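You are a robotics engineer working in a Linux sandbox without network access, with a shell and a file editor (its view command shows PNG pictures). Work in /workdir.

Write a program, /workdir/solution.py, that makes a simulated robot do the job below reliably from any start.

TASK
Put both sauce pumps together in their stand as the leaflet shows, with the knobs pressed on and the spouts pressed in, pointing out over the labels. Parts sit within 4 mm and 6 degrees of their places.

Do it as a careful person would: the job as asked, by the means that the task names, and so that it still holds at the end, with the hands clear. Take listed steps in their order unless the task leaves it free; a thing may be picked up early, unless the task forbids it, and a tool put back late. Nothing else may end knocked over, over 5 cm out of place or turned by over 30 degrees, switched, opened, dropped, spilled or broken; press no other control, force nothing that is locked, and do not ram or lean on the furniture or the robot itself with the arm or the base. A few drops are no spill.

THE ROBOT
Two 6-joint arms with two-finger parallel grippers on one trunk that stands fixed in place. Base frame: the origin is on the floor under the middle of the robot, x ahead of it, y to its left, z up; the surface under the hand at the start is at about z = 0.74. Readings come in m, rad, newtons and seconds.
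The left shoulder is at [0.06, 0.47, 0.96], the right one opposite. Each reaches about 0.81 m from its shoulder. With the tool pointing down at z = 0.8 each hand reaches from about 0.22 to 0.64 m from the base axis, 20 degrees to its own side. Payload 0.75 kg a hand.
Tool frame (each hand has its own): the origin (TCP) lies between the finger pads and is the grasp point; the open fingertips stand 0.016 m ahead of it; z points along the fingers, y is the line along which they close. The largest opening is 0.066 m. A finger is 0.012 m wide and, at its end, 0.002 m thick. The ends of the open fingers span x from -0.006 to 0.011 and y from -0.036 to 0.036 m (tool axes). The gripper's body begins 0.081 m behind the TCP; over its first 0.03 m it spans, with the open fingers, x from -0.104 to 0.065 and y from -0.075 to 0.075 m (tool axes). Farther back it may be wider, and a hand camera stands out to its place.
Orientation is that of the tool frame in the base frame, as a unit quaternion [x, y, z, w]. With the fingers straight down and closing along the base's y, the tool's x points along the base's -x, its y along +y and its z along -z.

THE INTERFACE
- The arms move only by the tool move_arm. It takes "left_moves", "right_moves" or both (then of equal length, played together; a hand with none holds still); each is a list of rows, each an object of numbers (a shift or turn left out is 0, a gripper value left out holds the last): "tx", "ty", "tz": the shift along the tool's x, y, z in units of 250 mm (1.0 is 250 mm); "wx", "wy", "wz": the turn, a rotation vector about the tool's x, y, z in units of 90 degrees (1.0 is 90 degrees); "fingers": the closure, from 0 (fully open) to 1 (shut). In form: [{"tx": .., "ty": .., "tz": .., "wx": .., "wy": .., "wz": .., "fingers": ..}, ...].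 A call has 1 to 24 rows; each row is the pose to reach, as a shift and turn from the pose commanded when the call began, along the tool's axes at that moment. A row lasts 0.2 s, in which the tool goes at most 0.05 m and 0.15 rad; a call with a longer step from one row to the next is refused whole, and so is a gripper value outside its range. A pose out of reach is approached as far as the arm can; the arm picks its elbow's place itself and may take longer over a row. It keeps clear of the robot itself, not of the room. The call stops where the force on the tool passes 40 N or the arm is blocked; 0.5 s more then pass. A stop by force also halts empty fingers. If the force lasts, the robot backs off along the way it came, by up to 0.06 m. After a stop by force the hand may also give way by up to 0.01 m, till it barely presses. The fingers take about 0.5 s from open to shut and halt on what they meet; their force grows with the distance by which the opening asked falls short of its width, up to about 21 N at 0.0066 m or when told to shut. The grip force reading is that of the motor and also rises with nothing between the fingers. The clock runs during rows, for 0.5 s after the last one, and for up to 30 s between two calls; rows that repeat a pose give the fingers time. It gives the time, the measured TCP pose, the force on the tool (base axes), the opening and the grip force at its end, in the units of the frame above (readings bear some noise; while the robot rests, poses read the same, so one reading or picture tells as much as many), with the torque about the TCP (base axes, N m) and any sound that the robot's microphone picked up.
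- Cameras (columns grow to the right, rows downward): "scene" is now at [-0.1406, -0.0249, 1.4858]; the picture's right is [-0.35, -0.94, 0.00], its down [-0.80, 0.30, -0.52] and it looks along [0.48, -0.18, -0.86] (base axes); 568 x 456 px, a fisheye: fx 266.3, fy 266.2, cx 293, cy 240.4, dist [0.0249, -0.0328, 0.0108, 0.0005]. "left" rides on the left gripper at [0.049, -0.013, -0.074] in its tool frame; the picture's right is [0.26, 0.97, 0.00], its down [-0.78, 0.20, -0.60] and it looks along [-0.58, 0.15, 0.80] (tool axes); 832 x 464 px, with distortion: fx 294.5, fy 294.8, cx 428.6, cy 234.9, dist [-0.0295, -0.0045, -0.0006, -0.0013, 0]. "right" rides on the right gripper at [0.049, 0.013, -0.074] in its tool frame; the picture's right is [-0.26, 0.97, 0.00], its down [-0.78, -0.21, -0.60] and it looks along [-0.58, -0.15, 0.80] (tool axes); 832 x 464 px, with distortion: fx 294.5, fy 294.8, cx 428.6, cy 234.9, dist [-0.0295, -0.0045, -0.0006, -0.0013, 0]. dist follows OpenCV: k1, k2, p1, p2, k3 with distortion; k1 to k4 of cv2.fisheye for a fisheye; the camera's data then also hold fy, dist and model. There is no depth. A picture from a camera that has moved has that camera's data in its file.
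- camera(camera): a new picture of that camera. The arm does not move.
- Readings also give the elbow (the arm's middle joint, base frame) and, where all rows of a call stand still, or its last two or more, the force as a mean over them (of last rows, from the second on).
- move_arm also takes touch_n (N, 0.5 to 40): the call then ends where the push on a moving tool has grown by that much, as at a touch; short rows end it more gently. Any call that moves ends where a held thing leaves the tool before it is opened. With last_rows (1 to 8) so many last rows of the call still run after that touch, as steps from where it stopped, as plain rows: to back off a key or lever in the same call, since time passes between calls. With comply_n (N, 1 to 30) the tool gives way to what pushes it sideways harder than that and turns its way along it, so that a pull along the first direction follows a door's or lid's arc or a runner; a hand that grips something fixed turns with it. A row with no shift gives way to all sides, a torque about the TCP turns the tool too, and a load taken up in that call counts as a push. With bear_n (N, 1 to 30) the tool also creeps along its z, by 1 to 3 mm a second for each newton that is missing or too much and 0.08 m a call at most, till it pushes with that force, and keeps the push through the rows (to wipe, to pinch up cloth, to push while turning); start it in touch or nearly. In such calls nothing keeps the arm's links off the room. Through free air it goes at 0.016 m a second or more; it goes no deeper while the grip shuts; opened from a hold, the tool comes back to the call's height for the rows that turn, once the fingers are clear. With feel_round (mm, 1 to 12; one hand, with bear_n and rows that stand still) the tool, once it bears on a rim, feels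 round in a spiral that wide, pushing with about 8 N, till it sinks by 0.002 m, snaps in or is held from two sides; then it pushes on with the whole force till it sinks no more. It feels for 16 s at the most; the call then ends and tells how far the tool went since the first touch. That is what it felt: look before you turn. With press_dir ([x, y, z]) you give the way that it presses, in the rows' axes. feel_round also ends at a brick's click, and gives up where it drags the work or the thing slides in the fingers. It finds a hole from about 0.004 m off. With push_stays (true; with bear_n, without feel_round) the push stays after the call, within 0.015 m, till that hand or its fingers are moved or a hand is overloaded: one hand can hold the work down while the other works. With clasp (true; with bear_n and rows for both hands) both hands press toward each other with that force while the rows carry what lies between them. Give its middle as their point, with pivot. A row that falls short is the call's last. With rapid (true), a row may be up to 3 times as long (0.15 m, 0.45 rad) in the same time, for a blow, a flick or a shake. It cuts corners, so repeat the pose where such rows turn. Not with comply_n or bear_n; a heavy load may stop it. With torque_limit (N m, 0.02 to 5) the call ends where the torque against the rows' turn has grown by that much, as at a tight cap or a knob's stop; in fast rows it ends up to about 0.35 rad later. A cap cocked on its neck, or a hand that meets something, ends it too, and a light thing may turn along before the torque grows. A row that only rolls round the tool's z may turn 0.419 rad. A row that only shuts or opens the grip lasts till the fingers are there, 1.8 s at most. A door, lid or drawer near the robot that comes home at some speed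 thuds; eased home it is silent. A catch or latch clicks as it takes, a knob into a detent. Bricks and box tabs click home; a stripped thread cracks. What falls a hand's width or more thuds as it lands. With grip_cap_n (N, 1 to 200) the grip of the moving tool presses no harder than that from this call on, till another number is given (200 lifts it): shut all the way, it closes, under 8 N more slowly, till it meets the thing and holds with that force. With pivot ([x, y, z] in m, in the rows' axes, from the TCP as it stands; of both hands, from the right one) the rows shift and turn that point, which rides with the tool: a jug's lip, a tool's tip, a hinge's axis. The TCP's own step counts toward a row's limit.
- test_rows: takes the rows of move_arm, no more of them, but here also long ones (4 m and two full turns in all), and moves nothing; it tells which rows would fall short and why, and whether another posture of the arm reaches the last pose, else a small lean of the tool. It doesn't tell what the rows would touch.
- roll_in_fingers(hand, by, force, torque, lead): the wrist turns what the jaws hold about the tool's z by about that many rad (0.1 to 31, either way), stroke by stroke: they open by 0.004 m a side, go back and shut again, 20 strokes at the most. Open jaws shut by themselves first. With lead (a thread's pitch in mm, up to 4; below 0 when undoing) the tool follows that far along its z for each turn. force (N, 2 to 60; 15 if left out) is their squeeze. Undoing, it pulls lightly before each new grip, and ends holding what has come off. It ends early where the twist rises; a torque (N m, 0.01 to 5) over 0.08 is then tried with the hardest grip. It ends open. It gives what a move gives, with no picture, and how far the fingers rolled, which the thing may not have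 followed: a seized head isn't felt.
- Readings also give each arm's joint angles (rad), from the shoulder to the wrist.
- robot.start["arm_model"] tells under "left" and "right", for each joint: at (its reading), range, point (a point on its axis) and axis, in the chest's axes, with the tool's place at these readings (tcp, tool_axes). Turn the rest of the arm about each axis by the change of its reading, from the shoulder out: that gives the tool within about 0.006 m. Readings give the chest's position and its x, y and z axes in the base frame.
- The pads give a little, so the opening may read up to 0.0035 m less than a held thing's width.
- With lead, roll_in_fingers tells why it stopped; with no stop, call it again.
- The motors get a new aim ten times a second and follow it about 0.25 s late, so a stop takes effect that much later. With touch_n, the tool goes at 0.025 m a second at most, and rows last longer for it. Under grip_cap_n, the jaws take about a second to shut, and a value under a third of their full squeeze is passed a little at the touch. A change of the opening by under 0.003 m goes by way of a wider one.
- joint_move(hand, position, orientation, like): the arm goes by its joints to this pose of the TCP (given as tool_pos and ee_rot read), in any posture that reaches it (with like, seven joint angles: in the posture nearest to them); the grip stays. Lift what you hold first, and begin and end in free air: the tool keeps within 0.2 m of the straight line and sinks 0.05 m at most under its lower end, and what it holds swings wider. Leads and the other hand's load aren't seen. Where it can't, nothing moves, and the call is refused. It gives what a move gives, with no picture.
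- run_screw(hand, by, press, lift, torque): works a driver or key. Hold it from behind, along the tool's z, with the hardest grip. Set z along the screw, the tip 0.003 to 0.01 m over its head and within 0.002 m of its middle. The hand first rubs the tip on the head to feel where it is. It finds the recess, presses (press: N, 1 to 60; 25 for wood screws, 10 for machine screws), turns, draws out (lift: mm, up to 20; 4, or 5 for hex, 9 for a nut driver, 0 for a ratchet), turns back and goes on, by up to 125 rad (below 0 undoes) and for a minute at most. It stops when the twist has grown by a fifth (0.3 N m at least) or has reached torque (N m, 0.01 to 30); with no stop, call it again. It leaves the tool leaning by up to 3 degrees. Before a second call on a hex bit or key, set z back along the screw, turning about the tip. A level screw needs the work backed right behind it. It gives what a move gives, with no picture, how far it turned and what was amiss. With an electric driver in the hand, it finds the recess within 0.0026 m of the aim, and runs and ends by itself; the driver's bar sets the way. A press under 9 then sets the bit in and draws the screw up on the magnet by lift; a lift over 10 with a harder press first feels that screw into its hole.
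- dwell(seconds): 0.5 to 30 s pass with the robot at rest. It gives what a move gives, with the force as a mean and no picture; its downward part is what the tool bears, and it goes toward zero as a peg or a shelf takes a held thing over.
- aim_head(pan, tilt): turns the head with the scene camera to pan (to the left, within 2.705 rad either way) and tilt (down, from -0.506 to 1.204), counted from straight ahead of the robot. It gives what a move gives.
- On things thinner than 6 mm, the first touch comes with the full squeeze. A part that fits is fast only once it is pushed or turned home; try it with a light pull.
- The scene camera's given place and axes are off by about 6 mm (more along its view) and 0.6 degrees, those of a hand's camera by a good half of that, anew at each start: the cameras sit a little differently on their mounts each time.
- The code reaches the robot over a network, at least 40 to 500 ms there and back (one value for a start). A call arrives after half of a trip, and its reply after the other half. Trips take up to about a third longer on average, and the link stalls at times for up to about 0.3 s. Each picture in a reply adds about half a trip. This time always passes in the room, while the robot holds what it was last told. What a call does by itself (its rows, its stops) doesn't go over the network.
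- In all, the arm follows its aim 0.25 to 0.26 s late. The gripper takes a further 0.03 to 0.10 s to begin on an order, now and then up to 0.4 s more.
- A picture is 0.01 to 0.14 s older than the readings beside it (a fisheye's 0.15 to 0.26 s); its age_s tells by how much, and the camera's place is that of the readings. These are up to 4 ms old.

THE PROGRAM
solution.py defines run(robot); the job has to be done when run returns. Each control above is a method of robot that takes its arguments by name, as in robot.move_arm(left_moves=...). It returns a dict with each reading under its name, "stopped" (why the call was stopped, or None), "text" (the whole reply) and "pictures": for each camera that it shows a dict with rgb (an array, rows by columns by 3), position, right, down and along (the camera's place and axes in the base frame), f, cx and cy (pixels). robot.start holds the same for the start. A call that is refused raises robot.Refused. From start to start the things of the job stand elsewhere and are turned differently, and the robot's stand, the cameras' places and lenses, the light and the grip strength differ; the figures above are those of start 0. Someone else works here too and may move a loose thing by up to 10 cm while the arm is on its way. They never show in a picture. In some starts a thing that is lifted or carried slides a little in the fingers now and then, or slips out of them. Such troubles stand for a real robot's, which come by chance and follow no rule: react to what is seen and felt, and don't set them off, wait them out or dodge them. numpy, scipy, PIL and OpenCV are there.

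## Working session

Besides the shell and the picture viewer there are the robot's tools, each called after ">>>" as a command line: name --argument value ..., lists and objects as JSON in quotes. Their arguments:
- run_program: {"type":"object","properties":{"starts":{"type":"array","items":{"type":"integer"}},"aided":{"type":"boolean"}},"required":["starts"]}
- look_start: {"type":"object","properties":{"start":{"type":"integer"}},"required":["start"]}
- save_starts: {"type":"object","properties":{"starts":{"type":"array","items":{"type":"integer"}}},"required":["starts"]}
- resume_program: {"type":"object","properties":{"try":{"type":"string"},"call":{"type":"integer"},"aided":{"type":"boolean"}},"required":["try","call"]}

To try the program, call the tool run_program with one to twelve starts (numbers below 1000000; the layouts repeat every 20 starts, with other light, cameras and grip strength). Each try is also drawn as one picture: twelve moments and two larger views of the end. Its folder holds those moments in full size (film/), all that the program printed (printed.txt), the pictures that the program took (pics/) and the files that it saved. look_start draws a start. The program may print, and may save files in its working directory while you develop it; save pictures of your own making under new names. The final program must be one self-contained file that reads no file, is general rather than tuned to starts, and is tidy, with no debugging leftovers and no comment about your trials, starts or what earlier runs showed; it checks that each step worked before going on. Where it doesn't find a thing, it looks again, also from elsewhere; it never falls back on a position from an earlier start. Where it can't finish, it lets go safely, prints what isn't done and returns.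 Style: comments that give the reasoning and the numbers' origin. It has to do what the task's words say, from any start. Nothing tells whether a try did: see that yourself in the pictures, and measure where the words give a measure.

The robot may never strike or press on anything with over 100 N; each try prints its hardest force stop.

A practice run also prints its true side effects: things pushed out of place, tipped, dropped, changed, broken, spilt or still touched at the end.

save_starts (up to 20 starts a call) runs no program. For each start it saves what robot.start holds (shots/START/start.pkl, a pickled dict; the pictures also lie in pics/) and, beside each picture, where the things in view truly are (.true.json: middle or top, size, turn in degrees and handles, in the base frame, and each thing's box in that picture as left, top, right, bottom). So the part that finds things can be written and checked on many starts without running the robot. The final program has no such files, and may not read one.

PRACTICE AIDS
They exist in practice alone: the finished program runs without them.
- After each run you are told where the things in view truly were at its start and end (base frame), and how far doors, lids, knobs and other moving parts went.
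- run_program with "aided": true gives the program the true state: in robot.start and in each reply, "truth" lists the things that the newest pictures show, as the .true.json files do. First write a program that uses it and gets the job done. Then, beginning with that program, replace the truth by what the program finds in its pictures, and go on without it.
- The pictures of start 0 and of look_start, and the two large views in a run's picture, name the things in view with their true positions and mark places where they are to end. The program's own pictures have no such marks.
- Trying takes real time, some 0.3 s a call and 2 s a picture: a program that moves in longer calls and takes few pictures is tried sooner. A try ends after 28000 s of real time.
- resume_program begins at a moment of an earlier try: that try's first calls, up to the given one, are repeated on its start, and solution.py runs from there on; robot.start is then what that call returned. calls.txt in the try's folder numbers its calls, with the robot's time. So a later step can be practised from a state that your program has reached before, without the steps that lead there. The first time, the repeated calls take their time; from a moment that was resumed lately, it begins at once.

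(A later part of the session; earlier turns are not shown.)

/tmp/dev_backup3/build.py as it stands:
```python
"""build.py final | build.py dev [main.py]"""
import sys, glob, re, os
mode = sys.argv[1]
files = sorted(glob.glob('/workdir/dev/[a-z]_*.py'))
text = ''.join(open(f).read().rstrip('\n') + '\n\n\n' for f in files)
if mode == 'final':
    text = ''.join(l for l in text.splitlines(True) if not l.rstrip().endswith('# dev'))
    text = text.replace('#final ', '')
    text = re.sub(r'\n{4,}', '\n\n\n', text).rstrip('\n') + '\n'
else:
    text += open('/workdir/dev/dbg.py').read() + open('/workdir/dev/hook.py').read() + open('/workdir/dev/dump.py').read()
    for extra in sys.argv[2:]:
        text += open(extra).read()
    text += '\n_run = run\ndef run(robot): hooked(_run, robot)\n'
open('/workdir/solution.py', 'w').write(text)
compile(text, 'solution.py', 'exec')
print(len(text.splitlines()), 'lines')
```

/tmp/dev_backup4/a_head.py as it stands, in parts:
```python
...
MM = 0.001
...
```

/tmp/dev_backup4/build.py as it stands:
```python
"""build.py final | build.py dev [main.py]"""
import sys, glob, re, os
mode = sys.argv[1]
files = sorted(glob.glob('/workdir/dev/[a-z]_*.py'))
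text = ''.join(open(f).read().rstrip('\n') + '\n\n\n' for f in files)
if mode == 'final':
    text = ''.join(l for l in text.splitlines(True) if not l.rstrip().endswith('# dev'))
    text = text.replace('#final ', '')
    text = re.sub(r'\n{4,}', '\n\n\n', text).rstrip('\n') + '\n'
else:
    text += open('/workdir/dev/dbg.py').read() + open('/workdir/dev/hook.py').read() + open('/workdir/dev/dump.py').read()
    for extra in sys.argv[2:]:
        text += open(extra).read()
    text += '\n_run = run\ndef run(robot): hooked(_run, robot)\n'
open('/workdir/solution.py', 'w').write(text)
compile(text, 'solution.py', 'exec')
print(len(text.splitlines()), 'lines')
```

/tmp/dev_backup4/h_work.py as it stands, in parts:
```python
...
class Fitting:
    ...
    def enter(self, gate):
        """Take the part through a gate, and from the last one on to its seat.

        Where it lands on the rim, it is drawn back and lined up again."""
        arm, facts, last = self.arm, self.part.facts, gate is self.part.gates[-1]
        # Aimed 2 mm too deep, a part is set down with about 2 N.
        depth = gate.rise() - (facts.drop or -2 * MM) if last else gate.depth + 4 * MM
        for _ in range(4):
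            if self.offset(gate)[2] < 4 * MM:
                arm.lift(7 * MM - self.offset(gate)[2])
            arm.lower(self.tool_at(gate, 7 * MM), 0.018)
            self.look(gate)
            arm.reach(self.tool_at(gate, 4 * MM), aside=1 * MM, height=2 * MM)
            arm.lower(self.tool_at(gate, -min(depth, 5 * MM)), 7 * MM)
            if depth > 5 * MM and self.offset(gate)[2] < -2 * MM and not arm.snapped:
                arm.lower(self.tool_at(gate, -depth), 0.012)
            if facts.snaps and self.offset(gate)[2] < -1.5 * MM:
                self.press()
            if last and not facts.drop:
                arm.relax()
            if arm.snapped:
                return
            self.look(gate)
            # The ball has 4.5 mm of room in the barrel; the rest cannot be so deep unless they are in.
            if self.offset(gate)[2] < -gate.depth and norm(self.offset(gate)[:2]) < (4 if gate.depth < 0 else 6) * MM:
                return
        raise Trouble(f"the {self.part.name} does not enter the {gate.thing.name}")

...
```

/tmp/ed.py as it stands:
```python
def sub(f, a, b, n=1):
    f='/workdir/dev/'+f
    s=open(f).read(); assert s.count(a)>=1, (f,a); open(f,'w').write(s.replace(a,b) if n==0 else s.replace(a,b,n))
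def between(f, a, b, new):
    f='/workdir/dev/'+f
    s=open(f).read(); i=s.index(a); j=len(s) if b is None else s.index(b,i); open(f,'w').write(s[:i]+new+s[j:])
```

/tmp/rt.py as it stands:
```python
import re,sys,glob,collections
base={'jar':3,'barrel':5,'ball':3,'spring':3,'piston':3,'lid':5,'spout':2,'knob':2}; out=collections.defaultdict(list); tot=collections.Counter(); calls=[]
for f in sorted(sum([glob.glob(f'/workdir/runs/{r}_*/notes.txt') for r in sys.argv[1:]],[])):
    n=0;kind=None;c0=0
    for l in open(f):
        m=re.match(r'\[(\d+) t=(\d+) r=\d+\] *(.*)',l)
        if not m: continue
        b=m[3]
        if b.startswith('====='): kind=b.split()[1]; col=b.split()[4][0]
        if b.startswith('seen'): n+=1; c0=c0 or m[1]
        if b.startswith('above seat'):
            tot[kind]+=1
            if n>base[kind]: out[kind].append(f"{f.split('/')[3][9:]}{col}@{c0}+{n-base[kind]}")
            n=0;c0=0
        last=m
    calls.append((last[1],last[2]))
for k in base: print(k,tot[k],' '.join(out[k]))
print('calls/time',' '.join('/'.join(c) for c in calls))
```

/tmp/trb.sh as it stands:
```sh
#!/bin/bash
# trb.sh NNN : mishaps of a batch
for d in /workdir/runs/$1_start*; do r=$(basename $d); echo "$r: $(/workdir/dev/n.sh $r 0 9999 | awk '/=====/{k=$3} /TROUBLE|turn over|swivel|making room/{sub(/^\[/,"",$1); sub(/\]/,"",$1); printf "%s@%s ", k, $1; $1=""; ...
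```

```bash
cd /workdir; cat dev/n.sh; dev/n.sh 020_start17 366 400 | cut -c1-170
```

```text
#!/bin/bash
# n.sh run from to [-v pattern] : notes of a run between two call numbers, compact
awk -v a=$2 -v b=$3 '/^\[[0-9]+ t=/{n=substr($1,2)+0} (n>=a && n<=b)' /workdir/runs/$1/notes.txt | sed -E 's/ t=[0-9]+ r=[0-9]+//; s/ sd \[[^]]*\]//; s/  +/ /g; s/\[ /[/g; s/ \]/]/g; s/ of the (.)[a-z]* pump/-\1/g; s/([0-9]\.[0-9])[0-9]\b/\1/g' | grep -vE "${4:-^\$}"
[366] lifted, gap 0.0228
[369] right hand [-2.5 0.0 -0.1 -0.0 -0.0 -0.] [0.7 680.5]
[369] left hand [0.1 -0.8 0.5 -0.1 -0.1 0.1] [0.8 916.9]
[369] grip [-0.0 -0.3 -0.4 0.2 -0.0 -0.2] [0.7 327.7]
[369] needed stand [0.8 601.3] lid-y [0.7 327.7]
[369] seen [-4.5 0.1 24.3] [0.1 -0.1 0.3] pad [0.2 0.5 23.4]
[370] down 0.0 [0.9 -1.3 0.9] [0.7 1.3 0.1]
[372] right hand [-0.0 -0.1 -0.0 -0.0 0.0 -0.1] [0.7 691.9]
[372] left hand [0.0 -0.1 -0.2 0.0 -0.0 0.0] [0.8 883.2]
[372] grip [-0.0 -0.0 0.0 0.0 0.0 -0.0] [0.7 338.3]
[372] needed stand [0.8 613.3] lid-y [0.7 338.3]
[372] seen [0.7 -1.2 7.8] [0.1 -0.0 -0.1] pad [0.3 0.5 23.3]
[373] reach [0.7 -1.4 0.7]
[374] reach [0.9 -1.1 0.2]
[375] reach [0.1 -0.2 0.3]
[376] down 4.7 [-0.4 0.2 3.8] [-2.6 -2.2 -1.1]
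[377] down 0.0 [-0.5 0.2 3.7] [0.1 -0.5 -0.5]
[379] right hand [0.1 -0.0 -0.0 -0.0 -0.0 -0.0] [0.7 689.4]
[379] left hand [-0.0 0.0 -0.0 0.0 0. -0.0] [0.7 835.1]
[379] grip [0.0 0.0 -0.1 0.0 -0.1 -0.1] [0.7 319.3]
[379] needed stand [0.8 594.5] lid-y [0.7 319.3]
[379] seen [-0.0 -0.2 -1.3] [-0.0 -0.0 -0.2] pad [0.3 0.5 23.4]
[381] down 0.0 [-0. -0.3 0.9] [-2. -2.7 -2.3]
[383] right hand [-0.0 0.0 0.1 0.0 -0.0 0.0] [0.7 694.4]
[383] left hand [0.0 0.0 -0.1 0.0 0.0 0.0] [0.8 886.6]
[383] grip [0.0 -0.0 0.0 0.0 0.0 -0.0] [0.7 334.1]
[383] needed stand [0.8 615.7] lid-y [0.7 334.1]
[383] seen [0.4 -0.5 8.1] [-0.0 0.0 0.3] pad [0.2 0.5 23.4]
[384] reach [1.0 -0.0 4.2]
[385] reach [0.8 -0.2 3.8]
[386] reach [0.2 -1.0 1.0]
[387] reach [-0.3 -0.5 0.7]
[388] down 4.9 [0.4 -0.6 5.4] [1.3 -0.2 0.]
[389] down 0.0 [1.0 0.1 0.8] [0.7 0.2 0.1]
[390] down 8.9 [0.3 -0.5 9.9] [1. 0.3 0.3]
[391] down 0.0 [0.1 -0.6 -0.5] [1. 1.1 0.3]
[393] right hand [0.1 -0.1 -0.1 -0.0 0.0 -0.1] [0.7 682.7]
[393] left hand [-0.3 -0.1 0.2 0.0 0.0 -0.0] [0.8 851.9]
[393] grip [-0.0 0.0 0.0 -0.0 0.0 -0.0] [0.8 349.]
[393] needed stand [0.8 582.0] lid-y [0.8 349.]
[393] seen [0.4 -0.6 -22.5] [-0.2 0.1 -0.2] pad [0.3 0.5 23.4]
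[394] down 0.0 [0.6 0.6 0.3] [1.3 0.7 0.8]
[396] right hand [-0.1 -0.0 -0.0 -0.0 0.0 -0.0] [0.7 676.5]
[396] left hand [-0.0 -0.0 0.1 0.0 0.0 0.0] [0.7 782.3]
[396] grip [-0.0 -0.0 0.1 -0.0 0.1 0.0] [0.8 307.0]
[396] needed stand [0.8 558.5] lid-y [0.8 307.0]
[396] seen [0.4 0.4 7.4] [-0.2 0.1 -0.1] pad [0.3 0.5 23.2]
[397] reach [-0.3 -0.1 0.3]
[398] down 4.7 [0.4 0.6 6.2] [2.6 2.4 0.7]
[399] down 0.0 [-0.8 -0.6 -0.1] [1. 1.2 1.3]
[400] down 0.0 [-0.1 -0.0 2.5] [-4.7 -3.9 2.8]
```

```bash
cd /workdir; python - <<'EOF'
import sys; sys.path.insert(0,'/tmp')
from ed import *
sub('h_work.py','-min(depth, 5 * MM)','-min(depth, 7 * MM)')
sub('h_work.py','if depth > 5 * MM and','if depth > 7 * MM and')
EOF
python dev/build.py dev
```

```text
2057 lines
```

>>> run_program --starts '[22,23,24,25,26,27,28,29,31,32,33,34]' --aided true

```text
start 22: the program ran to its end; ended at 1070 s after 582 calls; force stops 0; side effects: none; picture: runs/021_start22/film.png
truly, at the start (base frame, m): pump stand middle [0.557, -0.049, 0.765], turned -79.0 degrees; red jar middle [0.66, 0.3, 0.791], turned -90.0 degrees; pump barrel middle [0.685, 0.225, 0.788], turned -90.0 degrees; valve ball middle [0.465, 0.15, 0.762], turned -90.0 degrees; pump spring middle [0.54, 0.15, 0.762], turned -90.0 degrees; red piston middle [0.618, -0.238, 0.784], turned -84.0 degrees; pump lid middle [0.515, 0.3, 0.756], turned -90.0 degrees; yellow jar middle [0.618, -0.389, 0.791], turned -84.0 degrees; pump barrel middle [0.635, -0.312, 0.788], turned -84.0 degrees; valve ball middle [0.409, -0.26, 0.762], turned -84.0 degrees; pump spring middle [0.483, -0.252, 0.762], turned -84.0 degrees; yellow piston middle [0.675, 0.15, 0.784], turned -90.0 degrees; pump lid middle [0.474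, -0.404, 0.756], turned -84.0 degrees; pump spout middle [0.579, 0.218, 0.77], turned -90.0 degrees; red knob middle [0.426, -0.327, 0.756], turned -84.0 degrees; pump spout middle [0.529, -0.316, 0.77], turned -84.0 degrees
truly, at the end (base frame, m): pump stand middle [0.541, -0.048, 0.765], turned -90.0 degrees; red jar middle [0.54, 0.001, 0.795], turned -90.0 degrees; red piston middle [0.539, 0.0, 0.85], turned -43.0 degrees; pump lid middle [0.539, 0.0, 0.848], turned -90.0 degrees; yellow jar middle [0.54, -0.097, 0.795], turned -90.0 degrees; yellow piston middle [0.538, -0.097, 0.85], turned -109.0 degrees; pump lid middle [0.539, -0.097, 0.848], turned -90.0 degrees; pump spout middle [0.488, 0.0, 0.875], turned -92.0 degrees; red knob middle [0.539, 0.0, 0.894], turned 2.0 degrees; yellow knob middle [0.538, -0.097, 0.894], turned 175.0 degrees; sauce pump set parts tray middle [0.526, -0.328, 0.762], turned -84.0 degrees; sauce pump set parts tray middle [0.575, 0.23, 0.762], turned -90.0 degrees
Stopped: no hand can turn the spout of the red pump.
Not in place: spout of the red pump.

start 23: the program ran to its end; ended at 982 s after 595 calls; force stops 0; side effects: none; picture: runs/021_start23/film.png
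truly, at the start (base frame, m): pump stand middle [0.529, -0.056, 0.765], turned -75.0 degrees; red jar middle [0.653, 0.284, 0.791], turned -90.0 degrees; pump barrel middle [0.677, 0.209, 0.788], turned -90.0 degrees; valve ball middle [0.457, 0.136, 0.762], turned -90.0 degrees; pump spring middle [0.532, 0.135, 0.762], turned -90.0 degrees; red piston middle [0.655, -0.245, 0.784], turned -87.0 degrees; pump lid middle [0.508, 0.286, 0.756], turned -90.0 degrees; yellow jar middle [0.649, -0.396, 0.791], turned -87.0 degrees; pump barrel middle [0.669, -0.32, 0.788], turned -87.0 degrees; valve ball middle [0.445, -0.258, 0.762], turned -87.0 degrees; pump spring middle [0.52, -0.253, 0.762], turned -87.0 degrees; yellow piston middle [0.667, 0.134, 0.784], turned -90.0 degrees; pump lid middle [0.504, -0.404, 0.756], turned -87.0 degrees; pump spout middle [0.571, 0.203, 0.77], turned -90.0 degrees; red knob middle [0.459, -0.325, 0.756], turned -87.0 degrees; pump spout middle [0.563, -0.319, 0.77], turned -87.0 degrees
truly, at the end (base frame, m): pump stand middle [0.522, -0.056, 0.765], turned -90.0 degrees; red jar middle [0.521, -0.007, 0.795], turned -90.0 degrees; red piston middle [0.52, -0.008, 0.85], turned -39.0 degrees; pump lid middle [0.52, -0.008, 0.848], turned -90.0 degrees; yellow jar middle [0.521, -0.105, 0.795], turned -90.0 degrees; yellow piston middle [0.52, -0.105, 0.85], turned -125.0 degrees; pump lid middle [0.52, -0.105, 0.848], turned -90.0 degrees; pump spout middle [0.468, -0.008, 0.873], turned -91.0 degrees; red knob middle [0.52, -0.008, 0.894], turned -42.0 degrees; pump spout middle [0.468, -0.104, 0.874], turned -91.0 degrees; yellow knob middle [0.52, -0.105, 0.894], turned -168.0 degrees; sauce pump set parts tray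 middle [0.56, -0.331, 0.762], turned -87.0 degrees; sauce pump set parts tray middle [0.567, 0.215, 0.762], turned -90.0 degrees
Stopped: no hand can turn the spout of the red pump.
Not in place: spout of the red pump.

start 24: the program ran to its end; ended at 1169 s after 574 calls; force stops 0; side effects: none; picture: runs/021_start24/film.png
truly, at the start (base frame, m): pump stand middle [0.571, -0.053, 0.765], turned -119.0 degrees; red jar middle [0.66, 0.3, 0.791], turned -90.0 degrees; pump barrel middle [0.685, 0.225, 0.788], turned -90.0 degrees; valve ball middle [0.465, 0.15, 0.762], turned -90.0 degrees; pump spring middle [0.54, 0.15, 0.762], turned -90.0 degrees; red piston middle [0.629, -0.264, 0.784], turned -92.0 degrees; pump lid middle [0.515, 0.3, 0.756], turned -90.0 degrees; yellow jar middle [0.608, -0.413, 0.791], turned -92.0 degrees; pump barrel middle [0.636, -0.339, 0.788], turned -92.0 degrees; valve ball middle [0.419, -0.256, 0.762], turned -92.0 degrees; pump spring middle [0.494, -0.259, 0.762], turned -92.0 degrees; yellow piston middle [0.675, 0.15, 0.784], turned -90.0 degrees; pump lid middle [0.464, -0.408, 0.756], turned -92.0 degrees; pump spout middle [0.579, 0.218, 0.77], turned -90.0 degrees; red knob middle [0.426, -0.325, 0.756], turned -92.0 degrees; pump spout middle [0.53, -0.328, 0.77], turned -92.0 degrees
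truly, at the end (base frame, m): pump stand middle [0.561, -0.052, 0.765], turned -101.0 degrees; red jar middle [0.569, -0.004, 0.795], turned -101.0 degrees; red piston middle [0.569, -0.004, 0.85], turned -52.0 degrees; pump lid middle [0.569, -0.005, 0.848], turned -101.0 degrees; yellow jar middle [0.551, -0.1, 0.795], turned -101.0 degrees; yellow piston middle [0.55, -0.1, 0.85], turned -136.0 degrees; pump lid middle [0.55, -0.099, 0.848], turned -101.0 degrees; pump spout middle [0.517, 0.005, 0.873], turned -101.0 degrees; red knob middle [0.569, -0.004, 0.894], turned -127.0 degrees; pump spout middle [0.499, -0.089, 0.873], turned -101.0 degrees; yellow knob middle [0.55, -0.1, 0.894], turned -77.0 degrees; sauce pump set parts tray middle [0.526, -0.34, 0.762], turned -92.0 degrees; sauce pump set parts tray middle [0.575, 0.23, 0.762], turned -90.0 degrees
Both pumps are together.

start 25: the program ran to its end; ended at 1009 s after 584 calls; force stops 0; side effects: none; picture: runs/021_start25/film.png
truly, at the start (base frame, m): pump stand middle [0.592, -0.041, 0.765], turned -78.0 degrees; red jar middle [0.66, 0.3, 0.791], turned -90.0 degrees; pump barrel middle [0.685, 0.225, 0.788], turned -90.0 degrees; valve ball middle [0.465, 0.15, 0.762], turned -90.0 degrees; pump spring middle [0.54, 0.15, 0.762], turned -90.0 degrees; red piston middle [0.641, -0.247, 0.784], turned -95.0 degrees; pump lid middle [0.515, 0.3, 0.756], turned -90.0 degrees; yellow jar middle [0.614, -0.395, 0.791], turned -95.0 degrees; pump barrel middle [0.645, -0.323, 0.788], turned -95.0 degrees; valve ball middle [0.432, -0.23, 0.762], turned -95.0 degrees; pump spring middle [0.507, -0.236, 0.762], turned -95.0 degrees; yellow piston middle [0.675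, 0.15, 0.784], turned -90.0 degrees; pump lid middle [0.469, -0.384, 0.756], turned -95.0 degrees; pump spout middle [0.579, 0.218, 0.77], turned -90.0 degrees; red knob middle [0.436, -0.299, 0.756], turned -95.0 degrees; pump spout middle [0.54, -0.307, 0.77], turned -95.0 degrees
truly, at the end (base frame, m): pump stand middle [0.578, -0.043, 0.765], turned -89.0 degrees; red jar middle [0.576, 0.006, 0.795], turned -89.0 degrees; red piston middle [0.575, 0.006, 0.85], turned -55.0 degrees; pump lid middle [0.575, 0.006, 0.848], turned -89.0 degrees; yellow jar middle [0.578, -0.092, 0.795], turned -89.0 degrees; yellow piston middle [0.578, -0.092, 0.851], turned -122.0 degrees; pump lid middle [0.578, -0.092, 0.848], turned -89.0 degrees; pump spout middle [0.523, 0.004, 0.873], turned -88.0 degrees; red knob middle [0.575, 0.006, 0.894], turned 4.0 degrees; pump spout middle [0.526, -0.094, 0.874], turned -89.0 degrees; yellow knob middle [0.578, -0.092, 0.895], turned -168.0 degrees; sauce pump set parts tray middle [0.535, -0.319, 0.762], turned -95.0 degrees; sauce pump set parts tray middle [0.575, 0.23, 0.762], turned -90.0 degrees
Both pumps are together.

start 26: the program ran to its end; ended at 1089 s after 588 calls; force stops 0; side effects: none; picture: runs/021_start26/film.png
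truly, at the start (base frame, m): pump stand middle [0.572, -0.059, 0.765], turned -98.0 degrees; red jar middle [0.654, 0.308, 0.791], turned -91.0 degrees; pump barrel middle [0.678, 0.233, 0.788], turned -91.0 degrees; valve ball middle [0.457, 0.161, 0.762], turned -91.0 degrees; pump spring middle [0.532, 0.16, 0.762], turned -91.0 degrees; red piston middle [0.665, -0.251, 0.784], turned -88.0 degrees; pump lid middle [0.509, 0.31, 0.756], turned -91.0 degrees; yellow jar middle [0.655, -0.401, 0.791], turned -88.0 degrees; pump barrel middle [0.677, -0.326, 0.788], turned -88.0 degrees; valve ball middle [0.455, -0.258, 0.762], turned -88.0 degrees; pump spring middle [0.53, -0.256, 0.762], turned -88.0 degrees; yellow piston middle [0.667, 0.158, 0.784], turned -91.0 degrees; pump lid middle [0.51, -0.406, 0.756], turned -88.0 degrees; pump spout middle [0.572, 0.227, 0.77], turned -91.0 degrees; red knob middle [0.467, -0.326, 0.756], turned -88.0 degrees; pump spout middle [0.571, -0.322, 0.77], turned -88.0 degrees
truly, at the end (base frame, m): pump stand middle [0.56, -0.059, 0.765], turned -90.0 degrees; red jar middle [0.559, -0.01, 0.795], turned -90.0 degrees; red piston middle [0.558, -0.01, 0.85], turned -42.0 degrees; pump lid middle [0.559, -0.011, 0.848], turned -90.0 degrees; yellow jar middle [0.559, -0.108, 0.795], turned -90.0 degrees; yellow piston middle [0.558, -0.108, 0.85], turned -123.0 degrees; pump lid middle [0.558, -0.107, 0.848], turned -90.0 degrees; pump spout middle [0.506, -0.01, 0.873], turned -90.0 degrees; red knob middle [0.558, -0.01, 0.894], turned 4.0 degrees; pump spout middle [0.506, -0.107, 0.874], turned -90.0 degrees; yellow knob middle [0.558, -0.108, 0.894], turned 177.0 degrees; sauce pump set parts tray middle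 [0.567, -0.334, 0.762], turned -88.0 degrees; sauce pump set parts tray middle [0.568, 0.239, 0.762], turned -91.0 degrees
Both pumps are together.

start 27: the program ran to its end; ended at 1186 s after 584 calls; force stops 0; side effects: none; picture: runs/021_start27/film.png
truly, at the start (base frame, m): pump stand middle [0.6, -0.038, 0.765], turned -91.0 degrees; red jar middle [0.657, 0.316, 0.791], turned -91.0 degrees; pump barrel middle [0.681, 0.24, 0.788], turned -91.0 degrees; valve ball middle [0.459, 0.169, 0.762], turned -91.0 degrees; pump spring middle [0.534, 0.168, 0.762], turned -91.0 degrees; red piston middle [0.661, -0.245, 0.784], turned -91.0 degrees; pump lid middle [0.512, 0.318, 0.756], turned -91.0 degrees; yellow jar middle [0.643, -0.395, 0.791], turned -91.0 degrees; pump barrel middle [0.67, -0.32, 0.788], turned -91.0 degrees; valve ball middle [0.451, -0.242, 0.762], turned -91.0 degrees; pump spring middle [0.526, -0.243, 0.762], turned -91.0 degrees; yellow piston middle [0.669, 0.165, 0.784], turned -91.0 degrees; pump lid middle [0.498, -0.393, 0.756], turned -91.0 degrees; pump spout middle [0.574, 0.235, 0.77], turned -91.0 degrees; red knob middle [0.46, -0.31, 0.756], turned -91.0 degrees; pump spout middle [0.563, -0.312, 0.77], turned -91.0 degrees
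truly, at the end (base frame, m): pump stand middle [0.591, -0.037, 0.765], turned -90.0 degrees; red jar middle [0.59, 0.012, 0.795], turned -90.0 degrees; red piston middle [0.589, 0.012, 0.85], turned -41.0 degrees; pump lid middle [0.589, 0.011, 0.848], turned -90.0 degrees; yellow jar middle [0.59, -0.086, 0.795], turned -90.0 degrees; yellow piston middle [0.589, -0.085, 0.85], turned -124.0 degrees; pump lid middle [0.59, -0.085, 0.848], turned -90.0 degrees; pump spout middle [0.537, 0.012, 0.873], turned -91.0 degrees; red knob middle [0.589, 0.012, 0.894], turned -101.0 degrees; pump spout middle [0.537, -0.085, 0.874], turned -90.0 degrees; yellow knob middle [0.589, -0.085, 0.894], turned -79.0 degrees; sauce pump set parts tray middle [0.559, -0.324, 0.762], turned -91.0 degrees; sauce pump set parts tray middle [0.571, 0.247, 0.762], turned -91.0 degrees
Both pumps are together.

start 28: the program ran to its end; ended at 1084 s after 549 calls; force stops 0; side effects: none; picture: runs/021_start28/film.png
truly, at the start (base frame, m): pump stand middle [0.506, -0.03, 0.765], turned -93.0 degrees; red jar middle [0.66, 0.3, 0.791], turned -90.0 degrees; pump barrel middle [0.685, 0.225, 0.788], turned -90.0 degrees; valve ball middle [0.465, 0.15, 0.762], turned -90.0 degrees; pump spring middle [0.54, 0.15, 0.762], turned -90.0 degrees; red piston middle [0.64, -0.242, 0.784], turned -92.0 degrees; pump lid middle [0.515, 0.3, 0.756], turned -90.0 degrees; yellow jar middle [0.62, -0.391, 0.791], turned -92.0 degrees; pump barrel middle [0.647, -0.317, 0.788], turned -92.0 degrees; valve ball middle [0.43, -0.235, 0.762], turned -92.0 degrees; pump spring middle [0.505, -0.237, 0.762], turned -92.0 degrees; yellow piston middle [0.675,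 0.15, 0.784], turned -90.0 degrees; pump lid middle [0.475, -0.387, 0.756], turned -92.0 degrees; pump spout middle [0.579, 0.218, 0.77], turned -90.0 degrees; red knob middle [0.438, -0.303, 0.756], turned -92.0 degrees; pump spout middle [0.541, -0.307, 0.77], turned -92.0 degrees
truly, at the end (base frame, m): pump stand middle [0.498, -0.032, 0.765], turned -89.0 degrees; red jar middle [0.496, 0.018, 0.795], turned -89.0 degrees; red piston middle [0.495, 0.018, 0.85], turned -57.0 degrees; pump lid middle [0.496, 0.017, 0.848], turned -89.0 degrees; yellow jar middle [0.497, -0.081, 0.795], turned -89.0 degrees; yellow piston middle [0.497, -0.081, 0.85], turned -121.0 degrees; pump lid middle [0.497, -0.08, 0.848], turned -89.0 degrees; pump spout middle [0.443, 0.017, 0.873], turned -89.0 degrees; red knob middle [0.495, 0.018, 0.894], turned -109.0 degrees; pump spout middle [0.445, -0.081, 0.874], turned -89.0 degrees; yellow knob middle [0.497, -0.081, 0.894], turned -62.0 degrees; sauce pump set parts tray middle [0.537, -0.318, 0.762], turned -92.0 degrees; sauce pump set parts tray middle [0.575, 0.23, 0.762], turned -90.0 degrees
Both pumps are together.

start 29: the program ran to its end; ended at 1046 s after 561 calls; force stops 0; side effects: none; picture: runs/021_start29/film.png
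truly, at the start (base frame, m): pump stand middle [0.572, -0.045, 0.765], turned -77.0 degrees; red jar middle [0.66, 0.3, 0.791], turned -90.0 degrees; pump barrel middle [0.685, 0.225, 0.788], turned -90.0 degrees; valve ball middle [0.465, 0.15, 0.762], turned -90.0 degrees; pump spring middle [0.54, 0.15, 0.762], turned -90.0 degrees; red piston middle [0.652, -0.262, 0.784], turned -87.0 degrees; pump lid middle [0.515, 0.3, 0.756], turned -90.0 degrees; yellow jar middle [0.646, -0.412, 0.791], turned -87.0 degrees; pump barrel middle [0.666, -0.336, 0.788], turned -87.0 degrees; valve ball middle [0.443, -0.273, 0.762], turned -87.0 degrees; pump spring middle [0.517, -0.269, 0.762], turned -87.0 degrees; yellow piston middle [0.675, 0.15, 0.784], turned -90.0 degrees; pump lid middle [0.501, -0.42, 0.756], turned -87.0 degrees; pump spout middle [0.579, 0.218, 0.77], turned -90.0 degrees; red knob middle [0.456, -0.341, 0.756], turned -87.0 degrees; pump spout middle [0.56, -0.335, 0.77], turned -87.0 degrees
truly, at the end (base frame, m): pump stand middle [0.564, -0.047, 0.765], turned -89.0 degrees; red jar middle [0.563, 0.002, 0.795], turned -89.0 degrees; red piston middle [0.562, 0.002, 0.85], turned -40.0 degrees; pump lid middle [0.562, 0.002, 0.848], turned -89.0 degrees; yellow jar middle [0.564, -0.096, 0.795], turned -89.0 degrees; yellow piston middle [0.563, -0.095, 0.85], turned -123.0 degrees; pump lid middle [0.563, -0.095, 0.848], turned -89.0 degrees; pump spout middle [0.51, 0.001, 0.873], turned -89.0 degrees; red knob middle [0.562, 0.002, 0.894], turned -85.0 degrees; pump spout middle [0.511, -0.095, 0.873], turned -90.0 degrees; yellow knob middle [0.563, -0.095, 0.894], turned -63.0 degrees; sauce pump set parts tray middle [0.557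, -0.347, 0.762], turned -87.0 degrees; sauce pump set parts tray middle [0.574, 0.23, 0.762], turned -90.0 degrees
Both pumps are together.

start 31: the program ran to its end; ended at 916 s after 561 calls; force stops 0; side effects: none; picture: runs/021_start31/film.png
truly, at the start (base frame, m): pump stand middle [0.515, -0.065, 0.765], turned -77.0 degrees; red jar middle [0.651, 0.312, 0.791], turned -90.0 degrees; pump barrel middle [0.676, 0.237, 0.788], turned -90.0 degrees; valve ball middle [0.456, 0.163, 0.762], turned -90.0 degrees; pump spring middle [0.531, 0.163, 0.762], turned -90.0 degrees; red piston middle [0.675, -0.25, 0.784], turned -90.0 degrees; pump lid middle [0.506, 0.313, 0.756], turned -90.0 degrees; yellow jar middle [0.66, -0.4, 0.791], turned -90.0 degrees; pump barrel middle [0.685, -0.325, 0.788], turned -90.0 degrees; valve ball middle [0.465, -0.25, 0.762], turned -90.0 degrees; pump spring middle [0.54, -0.25, 0.762], turned -90.0 degrees; yellow piston middle [0.666, 0.162, 0.784], turned -90.0 degrees; pump lid middle [0.515, -0.4, 0.756], turned -90.0 degrees; pump spout middle [0.57, 0.23, 0.77], turned -90.0 degrees; red knob middle [0.475, -0.318, 0.756], turned -90.0 degrees; pump spout middle [0.579, -0.318, 0.77], turned -90.0 degrees
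truly, at the end (base frame, m): pump stand middle [0.505, -0.061, 0.765], turned -92.0 degrees; red jar middle [0.506, -0.012, 0.795], turned -92.0 degrees; red piston middle [0.505, -0.012, 0.85], turned -45.0 degrees; pump lid middle [0.505, -0.013, 0.848], turned -92.0 degrees; yellow jar middle [0.502, -0.11, 0.795], turned -92.0 degrees; yellow piston middle [0.502, -0.11, 0.85], turned -124.0 degrees; pump lid middle [0.502, -0.109, 0.848], turned -92.0 degrees; pump spout middle [0.453, -0.011, 0.873], turned -93.0 degrees; red knob middle [0.505, -0.012, 0.894], turned 1.0 degrees; pump spout middle [0.45, -0.107, 0.873], turned -92.0 degrees; yellow knob middle [0.502, -0.11, 0.894], turned -64.0 degrees; sauce pump set parts tray middle [0.575, -0.33, 0.762], turned -90.0 degrees; sauce pump set parts tray middle [0.566, 0.243, 0.762], turned -90.0 degrees
Both pumps are together.

start 32: the program ran to its end; ended at 940 s after 580 calls; force stops 0; side effects: none; picture: runs/021_start32/film.png
truly, at the start (base frame, m): pump stand middle [0.514, -0.06, 0.765], turned -107.0 degrees; red jar middle [0.66, 0.3, 0.791], turned -90.0 degrees; pump barrel middle [0.685, 0.225, 0.788], turned -90.0 degrees; valve ball middle [0.465, 0.15, 0.762], turned -90.0 degrees; pump spring middle [0.54, 0.15, 0.762], turned -90.0 degrees; red piston middle [0.641, -0.266, 0.784], turned -90.0 degrees; pump lid middle [0.515, 0.3, 0.756], turned -90.0 degrees; yellow jar middle [0.626, -0.416, 0.791], turned -90.0 degrees; pump barrel middle [0.651, -0.341, 0.788], turned -90.0 degrees; valve ball middle [0.431, -0.267, 0.762], turned -90.0 degrees; pump spring middle [0.506, -0.267, 0.762], turned -90.0 degrees; yellow piston middle [0.675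, 0.15, 0.784], turned -90.0 degrees; pump lid middle [0.481, -0.417, 0.756], turned -90.0 degrees; pump spout middle [0.579, 0.218, 0.77], turned -90.0 degrees; red knob middle [0.441, -0.335, 0.756], turned -90.0 degrees; pump spout middle [0.545, -0.335, 0.77], turned -90.0 degrees
truly, at the end (base frame, m): pump stand middle [0.498, -0.058, 0.765], turned -91.0 degrees; red jar middle [0.498, -0.009, 0.795], turned -91.0 degrees; red piston middle [0.498, -0.009, 0.85], turned -42.0 degrees; pump lid middle [0.498, -0.009, 0.848], turned -91.0 degrees; yellow jar middle [0.496, -0.107, 0.795], turned -91.0 degrees; yellow piston middle [0.495, -0.107, 0.85], turned -126.0 degrees; pump lid middle [0.495, -0.106, 0.848], turned -91.0 degrees; pump spout middle [0.446, -0.007, 0.873], turned -93.0 degrees; red knob middle [0.498, -0.009, 0.894], turned -103.0 degrees; pump spout middle [0.443, -0.104, 0.873], turned -92.0 degrees; yellow knob middle [0.495, -0.107, 0.894], turned 173.0 degrees; sauce pump set parts tray middle [0.541, -0.347, 0.762], turned -90.0 degrees; sauce pump set parts tray middle [0.575, 0.23, 0.762], turned -90.0 degrees
Both pumps are together.

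start 33: the program ran to its end; ended at 1000 s after 605 calls; force stops 0; side effects: none; picture: runs/021_start33/film.png
truly, at the start (base frame, m): pump stand middle [0.606, -0.064, 0.765], turned -93.0 degrees; red jar middle [0.651, 0.294, 0.791], turned -90.0 degrees; pump barrel middle [0.676, 0.219, 0.788], turned -90.0 degrees; valve ball middle [0.455, 0.145, 0.762], turned -90.0 degrees; pump spring middle [0.53, 0.145, 0.762], turned -90.0 degrees; red piston middle [0.623, -0.251, 0.784], turned -85.0 degrees; pump lid middle [0.506, 0.295, 0.756], turned -90.0 degrees; yellow jar middle [0.622, -0.402, 0.791], turned -85.0 degrees; pump barrel middle [0.64, -0.325, 0.788], turned -85.0 degrees; valve ball middle [0.414, -0.271, 0.762], turned -85.0 degrees; pump spring middle [0.489, -0.264, 0.762], turned -85.0 degrees; yellow piston middle [0.665, 0.144, 0.784], turned -90.0 degrees; pump lid middle [0.478, -0.415, 0.756], turned -85.0 degrees; pump spout middle [0.569, 0.213, 0.77], turned -90.0 degrees; red knob middle [0.43, -0.338, 0.756], turned -85.0 degrees; pump spout middle [0.534, -0.328, 0.77], turned -85.0 degrees
truly, at the end (base frame, m): pump stand middle [0.595, -0.064, 0.765], turned -90.0 degrees; red jar middle [0.594, -0.015, 0.795], turned -90.0 degrees; red piston middle [0.593, -0.015, 0.85], turned -40.0 degrees; pump lid middle [0.594, -0.015, 0.848], turned -90.0 degrees; yellow jar middle [0.594, -0.113, 0.795], turned -90.0 degrees; yellow piston middle [0.593, -0.112, 0.85], turned -108.0 degrees; pump lid middle [0.594, -0.112, 0.848], turned -90.0 degrees; pump spout middle [0.541, -0.015, 0.873], turned -91.0 degrees; red knob middle [0.593, -0.015, 0.894], turned 19.0 degrees; pump spout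 middle [0.542, -0.112, 0.873], turned -90.0 degrees; yellow knob middle [0.593, -0.112, 0.894], turned 176.0 degrees; sauce pump set parts tray middle [0.531, -0.34, 0.762], turned -85.0 degrees; sauce pump set parts tray middle [0.566, 0.225, 0.762], turned -90.0 degrees
Both pumps are together.

start 34: the program ran to its end; ended at 932 s after 561 calls; force stops 0; side effects: none; picture: runs/021_start34/film.png
truly, at the start (base frame, m): pump stand middle [0.521, -0.047, 0.765], turned -114.0 degrees; red jar middle [0.66, 0.3, 0.791], turned -90.0 degrees; pump barrel middle [0.685, 0.225, 0.788], turned -90.0 degrees; valve ball middle [0.465, 0.15, 0.762], turned -90.0 degrees; pump spring middle [0.54, 0.15, 0.762], turned -90.0 degrees; red piston middle [0.654, -0.253, 0.784], turned -93.0 degrees; pump lid middle [0.515, 0.3, 0.756], turned -90.0 degrees; yellow jar middle [0.632, -0.402, 0.791], turned -93.0 degrees; pump barrel middle [0.661, -0.328, 0.788], turned -93.0 degrees; valve ball middle [0.444, -0.243, 0.762], turned -93.0 degrees; pump spring middle [0.519, -0.247, 0.762], turned -93.0 degrees; yellow piston middle [0.675, 0.15, 0.784], turned -90.0 degrees; pump lid middle [0.487, -0.396, 0.756], turned -93.0 degrees; red knob middle [0.451, -0.312, 0.756], turned -93.0 degrees; pump spout middle [0.555, -0.317, 0.77], turned -93.0 degrees; yellow knob middle [0.475, 0.218, 0.756], turned -90.0 degrees
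truly, at the end (base frame, m): pump stand middle [0.509, -0.047, 0.765], turned -95.0 degrees; red jar middle [0.512, 0.002, 0.795], turned -95.0 degrees; red piston middle [0.511, 0.001, 0.85], turned -45.0 degrees; pump lid middle [0.511, 0.001, 0.848], turned -95.0 degrees; yellow jar middle [0.504, -0.096, 0.795], turned -95.0 degrees; yellow piston middle [0.503, -0.096, 0.85], turned -113.0 degrees; pump lid middle [0.503, -0.095, 0.848], turned -95.0 degrees; pump spout middle [0.459, 0.005, 0.873], turned -95.0 degrees; red knob middle [0.511, 0.001, 0.894], turned -106.0 degrees; pump spout middle [0.451, -0.091, 0.873], turned -96.0 degrees; yellow knob middle [0.503, -0.096, 0.894], turned -68.0 degrees; sauce pump set parts tray middle [0.551, -0.329, 0.762], turned -93.0 degrees; sauce pump set parts tray middle [0.575, 0.23, 0.762], turned -90.0 degrees
Both pumps are together.
```

```bash
cd /workdir; /tmp/trb.sh 021; python /tmp/rt.py 021; for s in 22 23; do echo == $s; grep -n "spout" runs/021_start$s/notes.txt | grep -v "truth\|  all\|needed\| sd " | sed -E 's/ t=[0-9]+ r=[0-9]+//; s/  +/ /g' | cut -c1-190 | head -20; done
```

```text
021_start22: spout-r@558 T0 no hand can turn spout-r; spout-r@swivel(bench, part); spout-r@File "solution.py", line 1822, in swivel; spout-r@562 T1 no hand can turn spout-r; spout-r@swivel(bench, part); spout-r@File "solution.py", line 1822, in swivel; spout-r@566 T2 no hand can turn spout-r; spout-r@swivel(bench, part); spout-r@File "solution.py", line 1822, in swivel; spout-r@570 T3 no hand can turn spout-r; spout-r@swivel(bench, part); spout-r@File "solution.py", line 1822, in swivel; spout-r@574 T4 no hand can turn spout-r; spout-r@swivel(bench, part); spout-r@File "solution.py", line 1822, in swivel; spout-r@578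 T5 no hand can turn spout-r; spout-r@swivel(bench, part); spout-r@File "solution.py", line 1822, in swivel; 
021_start23: lid-y@387 T0 lid-y gone; lid-y[388] stopped in row 1 (right ; lid-y@388 T1 stopped in row 1 (right hand): hel; spout-r@571 T0 no hand can turn spout-r; spout-r@swivel(bench, part); spout-r@File "solution.py", line 1822, in swivel; spout-r@575 T1 no hand can turn spout-r; spout-r@swivel(bench, part); spout-r@File "solution.py", line 1822, in swivel; spout-r@579 T2 no hand can turn spout-r; spout-r@swivel(bench, part); spout-r@File "solution.py", line 1822, in swivel; spout-r@583 T3 no hand can turn spout-r; spout-r@swivel(bench, part); spout-r@File "solution.py", line 1822, in swivel; spout-r@587 T4 no hand can turn spout-r; spout-r@swivel(bench, part); spout-r@File "solution.py", line 1822, in swivel; spout-r@591 T5 no hand can turn spout-r; spout-r@swivel(bench, part); spout-r@File "solution.py", line 1822, in swivel; 
021_start24: @36 T0 stand is not at work place; 
021_start25: spout-y@564 making room; spout-y@572 swivel right [0.4 0.4 1.5 0.8 -0.3 0.1]; 
021_start26: 
021_start27: @18 T0 stand gone; ball-y[226] heard: thud; spout-y@563 making room; spout-y@572 swivel right [0.2 0.1 1.4 0.2 -0.5 -0.2]; 
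021_start28: 
021_start29: 
021_start31: jar-r@37 T0 jar-r gone; 
021_start32: 
021_start33: @39 T0 stand is not at work place; ball-y[253] heard: thud; 
021_start34: ball-y[222] heard: thud; 
jar 24 
barrel 24 
ball 24 
spring 24 
piston 24 
lid 24 32r@351+2
spout 24 26r@441+2
knob 24 
calls/time 582/1070 595/982 574/1169 584/1009 588/1089 584/1186 549/1084 561/1046 561/916 580/940 605/1000 561/932
== 22
606:[416] ===== spout of the red pump
642:[444] hunt spout of the red pump 60 trials [0.69 0.42 0.72 0.7 0.34 0.42 0.43 0.71] [380.86 3.3 850.67] [ 2.67 -0.82]
643:[444] placed spout of the red pump [ 0. 0.09 1.41 0.51 2.69 -1.55]
647:[444] ===== spout of the yellow pump
684:[472] hunt spout of the yellow pump 60 trials [0.75 0.72 0.74 0.39 0.42 0.34 0.32 0.41] [382.72 -94.76 849.7 ] [1.93 0.84]
685:[472] placed spout of the yellow pump [ 0.72 -0.06 0.28 -0.27 -1.76 0.7 ]
800:[558] hunt spout of the red pump 60 trials [0.48 0.4 0.41 0.35 0.37 0.37 0.35 0.43] [508.6 6.6 850.92] [ 1.36 37.09]
801:[558] placed spout of the red pump [ 0.39 -0.45 1.7 -0.66 1.42 37.75]
803:[558] ===== spout of the red pump
804:[558] TROUBLE 0 no hand can turn the spout of the red pump
814:<run_path>.Trouble: no hand can turn the spout of the red pump
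828:[562] hunt spout of the red pump 60 trials [0.27 0.32 0.42 0.32 0.38 0.32 0.34 0.35] [508.74 6.38 850.37] [ 1.7 43.21]
829:[562] placed spout of the red pump [ 0.52 -0.87 1.37 -1.27 1.55 43.93]
831:[562] ===== spout of the red pump
832:[562] TROUBLE 1 no hand can turn the spout of the red pump
842:<run_path>.Trouble: no hand can turn the spout of the red pump
856:[566] hunt spout of the red pump 60 trials [0.39 0.45 0.34 0.34 0.32 0.31 0.34 0.37] [508.64 6.39 850.77] [ 2.25 37.56]
857:[566] placed spout of the red pump [ 0.48 -0.85 1.84 -1.99 1.7 38.21]
859:[566] ===== spout of the red pump
860:[566] TROUBLE 2 no hand can turn the spout of the red pump
== 23
650:[434] ===== spout of the red pump
686:[462] hunt spout of the red pump 60 trials [0.73 0.74 0.73 0.73 0.45 0.49 0.71 0.45] [371.84 -7.43 849.88] [ 0.65 -0.66]
687:[462] placed spout of the red pump [ 0.1 0.01 0.64 -0.75 0.14 -0.82]
691:[462] ===== spout of the yellow pump
727:[489] hunt spout of the yellow pump 60 trials [0.78 0.63 0.75 0.4 0.44 0.33 0.37 0.32] [ 373.03 -105.63 850.11] [ 0.98 -1.02]
728:[489] placed spout of the yellow pump [ 0.43 -0.07 0.84 -0.2 -0.84 -0.84]
839:[571] hunt spout of the red pump 60 trials [0.46 0.41 0.4 0.35 0.34 0.39 0.35 0.37] [501.21 -3.31 848.54] [ 1.27 78.51]
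840:[571] placed spout of the red pump [ 0.32 0.53 -0.27 -1.04 0.2 78.65]
842:[571] ===== spout of the red pump
843:[571] TROUBLE 0 no hand can turn the spout of the red pump
853:<run_path>.Trouble: no hand can turn the spout of the red pump
867:[575] hunt spout of the red pump 60 trials [0.4 0.39 0.33 0.47 0.35 0.4 0.36 0.34] [501.11 -3.08 848.08] [ 1.39 78.83]
868:[575] placed spout of the red pump [ 0.27 0.49 -0.93 -1.28 0.5 79.05]
870:[575] ===== spout of the red pump
871:[575] TROUBLE 1 no hand can turn the spout of the red pump
881:<run_path>.Trouble: no hand can turn the spout of the red pump
895:[579] hunt spout of the red pump 60 trials [0.36 0.42 0.34 0.39 0.32 0.41 0.39 0.36] [500.82 -2.78 848.24] [ 1.4 78.98]
896:[579] placed spout of the red pump [ 0.06 0.64 -0.83 -1.31 0.63 79.23]
898:[579] ===== spout of the red pump
899:[579] TROUBLE 2 no hand can turn the spout of the red pump
```

```bash
cd /workdir; ls runs/021_start22/o055[6-9]* runs/021_start23/o057[01]*; dev/n.sh 021_start22 548 558 "truth|all " | cut -c1-170; dev/n.sh 021_start25 560 575 "truth|all " | cut -c1-170; python - <<'EOF'
import cv2,numpy as np,glob
ims=[cv2.imread(f) for f in sorted(glob.glob('/workdir/runs/021_start22/o0558_hunt*'))+sorted(glob.glob('/workdir/runs/021_start23/o0571_hunt*'))]
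print([i.shape for i in ims])
ims=[i[100:600,300:1000] for i in ims]
cv2.imwrite('/workdir/m1.png',np.vstack([np.hstack(ims[:2]),np.hstack(ims[2:4])]))
EOF
```

```text
runs/021_start22/o0558_hunt_0.jpg
runs/021_start22/o0558_hunt_1.jpg
runs/021_start22/o0558_look_0.jpg
runs/021_start22/o0558_look_1.jpg
runs/021_start23/o0571_hunt_0.jpg
runs/021_start23/o0571_hunt_1.jpg
runs/021_start23/o0571_look_0.jpg
runs/021_start23/o0571_look_1.jpg
[554] left hand [0.6 -1.0 0.5 0.1 -0.0 0.2] [0.7 791.1]
[554] right hand [1.1 -0.4 0.7 -0.0 0.0 -0.1] [0.7 644.2]
[554] stand [1.8 0.2 -0. 0. -0. 0.0] [0.6 371.5]
[554] needed stand [0.7 991.]
[554] pushed [16.6 0.2 -0. -0. -0. 11.8]
[558] left hand [-0.0 0.9 -0.1 0.1 0.1 -0.1] [0.8 837.8]
[558] right hand [-0.0 0.0 -0.1 0.1 -0.1 0.1] [0.8 712.1]
[558] jar-r [0.0 0.2 -0.0 0.5 -0.0 0.1] [0.9 67.]
[558] lid-r [0.2 -0.2 -0.2 -0.5 0.1 -0.3] [0.7 192.0]
[558] spout-r [0.2 0.0 0.6 -0.8 -0.1 1.1] [0.7 77.8]
[558] knob-r [-0. 0.0 0.3 -0.1 0.5 -0.] [0.8 110.1]
[558] stand [0.1 1.3 -0. -0. -0. 0.0] [0.6 303.5]
[558] needed stand [0.8 1243.3] jar-r [0.8 476.] lid-r [0.7 269.8] spout-r [0.7 77.8] knob-r [0.8 110.1]
[558] placed jar-r [-0.6 -0.8 0.0 0.6 -0.2 0.3]
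[558] placed lid-r [-0.4 -0.8 0. -0.5 0.0 -0.3]
[558] hunt spout-r 60 trials [0.4 0.4 0.4 0.3 0.3 0.3 0.3 0.4] [508.6 6.6 850.9] [1.3 37.0]
[558] placed spout-r [0.3 -0.4 1.7 -0.6 1.4 37.7]
[558] placed knob-r [0. -0.0 0.3 -0.2 0.6 -0.]
[558] ===== spout-r
[558] TROUBLE 0 no hand can turn the spout-r
 File "solution.py", line 1905, in check_pumps
 assemble(bench, part)
 ~~~~~~~~^^^^^^^^^^^^^
 File "solution.py", line 1862, in assemble
 swivel(bench, part)
 ~~~~~~^^^^^^^^^^^^^
 File "solution.py", line 1822, in swivel
 raise Trouble(f"no hand can turn the {part.name}")
<run_path>.Trouble: no hand can turn the spout-r

[560] left hand [0.4 0.7 0.0 -0.0 -0.0 -0.1] [0.7 797.7]
[560] right hand [0.8 0.0 -0.2 0.1 -0.2 0.0] [0.7 886.1]
[560] jar-r [0.0 0.1 0.0 0.3 -0.0 -0.1] [0.9 48.]
[560] lid-r [0.0 -0.0 -0.0 -0.2 0.0 0.1] [0.7 236.7]
[560] spout-r [0.2 0.1 0.2 -0.1 -0.1 0.5] [0.7 97.1]
[560] knob-r [0.0 0.1 0.1 0.1 0.6 -0.] [0.8 108.8]
[560] stand [0.4 0.2 -0. -0. -0. -0.1] [0.6 424.2]
[560] needed stand [0.7 1345.7] jar-r [0.8 519.6] lid-r [0.7 333.8] spout-r [0.7 97.1] knob-r [0.8 108.8]
[560] placed jar-r [-0.4 -0.6 0.0 0.4 -0.1 -0.2]
[560] placed lid-r [-0.4 -0.7 -0.2 -0.2 0.0 0.3]
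[560] hunt spout-r 60 trials [0.7 0.7 0.7 0.7 0.4 0.3 0.5 0.4] [543.1 5.5 849.4] [0.8 2.8]
[560] placed spout-r [0.3 -0.0 0.3 -0.6 -0.6 1.5]
[560] placed knob-r [0. 0.0 0.1 0.0 0.8 -0.]
[564] right hand [0.0 0.5 0.8 -0.0 0.3 0.] [0.7 751.6]
[564] left hand [1. -0.3 0.3 -0. 0.0 0.1] [0.7 891.9]
[564] jar-y [-0.2 0.2 0.2 -0.1 -0.2 -0.5] [0.9 51.]
[564] lid-y [0.2 -0.0 -0.3 0.2 0.5 0.1] [0.8 236.4]
[564] spout-y [-0.0 -0.3 0.1 -0.4 -0.2 -1.7] [0.7 83.9]
[564] knob-y [0.1 -0.0 0.2 -0.4 0.4 -0.0] [0.8 111.5]
[564] stand [-0.0 0.2 -0. 0. -0. 0.2] [0.6 469.3]
[564] needed stand [0.7 1359.1] jar-y [0.8 512.8] lid-y [0.8 320.3] spout-y [0.7 83.9] knob-y [0.8 111.5]
[564] placed jar-y [-0.5 0.5 0.2 -0.2 -0.2 -0.1]
[564] placed lid-y [-0.5 0.3 -0.2 0.2 0.4 -0.0]
[564] hunt spout-y 60 trials [0.5 0.4 0.6 0.4 0.4 0.6 0.6 0.6] [544.7 -91.2 850.3] [0.3 -2.4]
[564] placed spout-y [0.0 -0.3 0.9 -0.1 0.1 -3.6]
[564] placed knob-y [0.1 -0.0 0.1 -0.1 0.5 -0.]
[564] ===== spout-y
[564] making room
[567] right hand [2.6 0.2 0.5 -0.0 0.1 -0.1] [0.7 834.7]
[567] spout-y [0.0 0.4 0.6 0.6 -0.1 3.5] [0.8 58.5]
[567] needed spout-y [0.8 58.5]
[569] right hand [0.4 -0.0 -0.5 -0. 0.0 0.0] [0.7 954.5]
[569] spout-y [0.2 0.3 -0.1 0.4 -0.3 0.3] [0.8 85.3]
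[569] needed spout-y [0.8 85.3]
[570] reach [0.6 -1.8 -1.5]
[571] reach [0.2 -0.5 0.6]
[571] at grasp [0.2 -0.5 0.6 -0.0 -0.1 -0.0]
[572] gap 0.0133 moved [0.9 -0.4 1.1 0.2 -0.1 -0.]
[572] swivel right [0.4 0.4 1.5 0.8 -0.3 0.1]
[(696, 1248, 3), (696, 1248, 3), (696, 1248, 3), (696, 1248, 3)]
```

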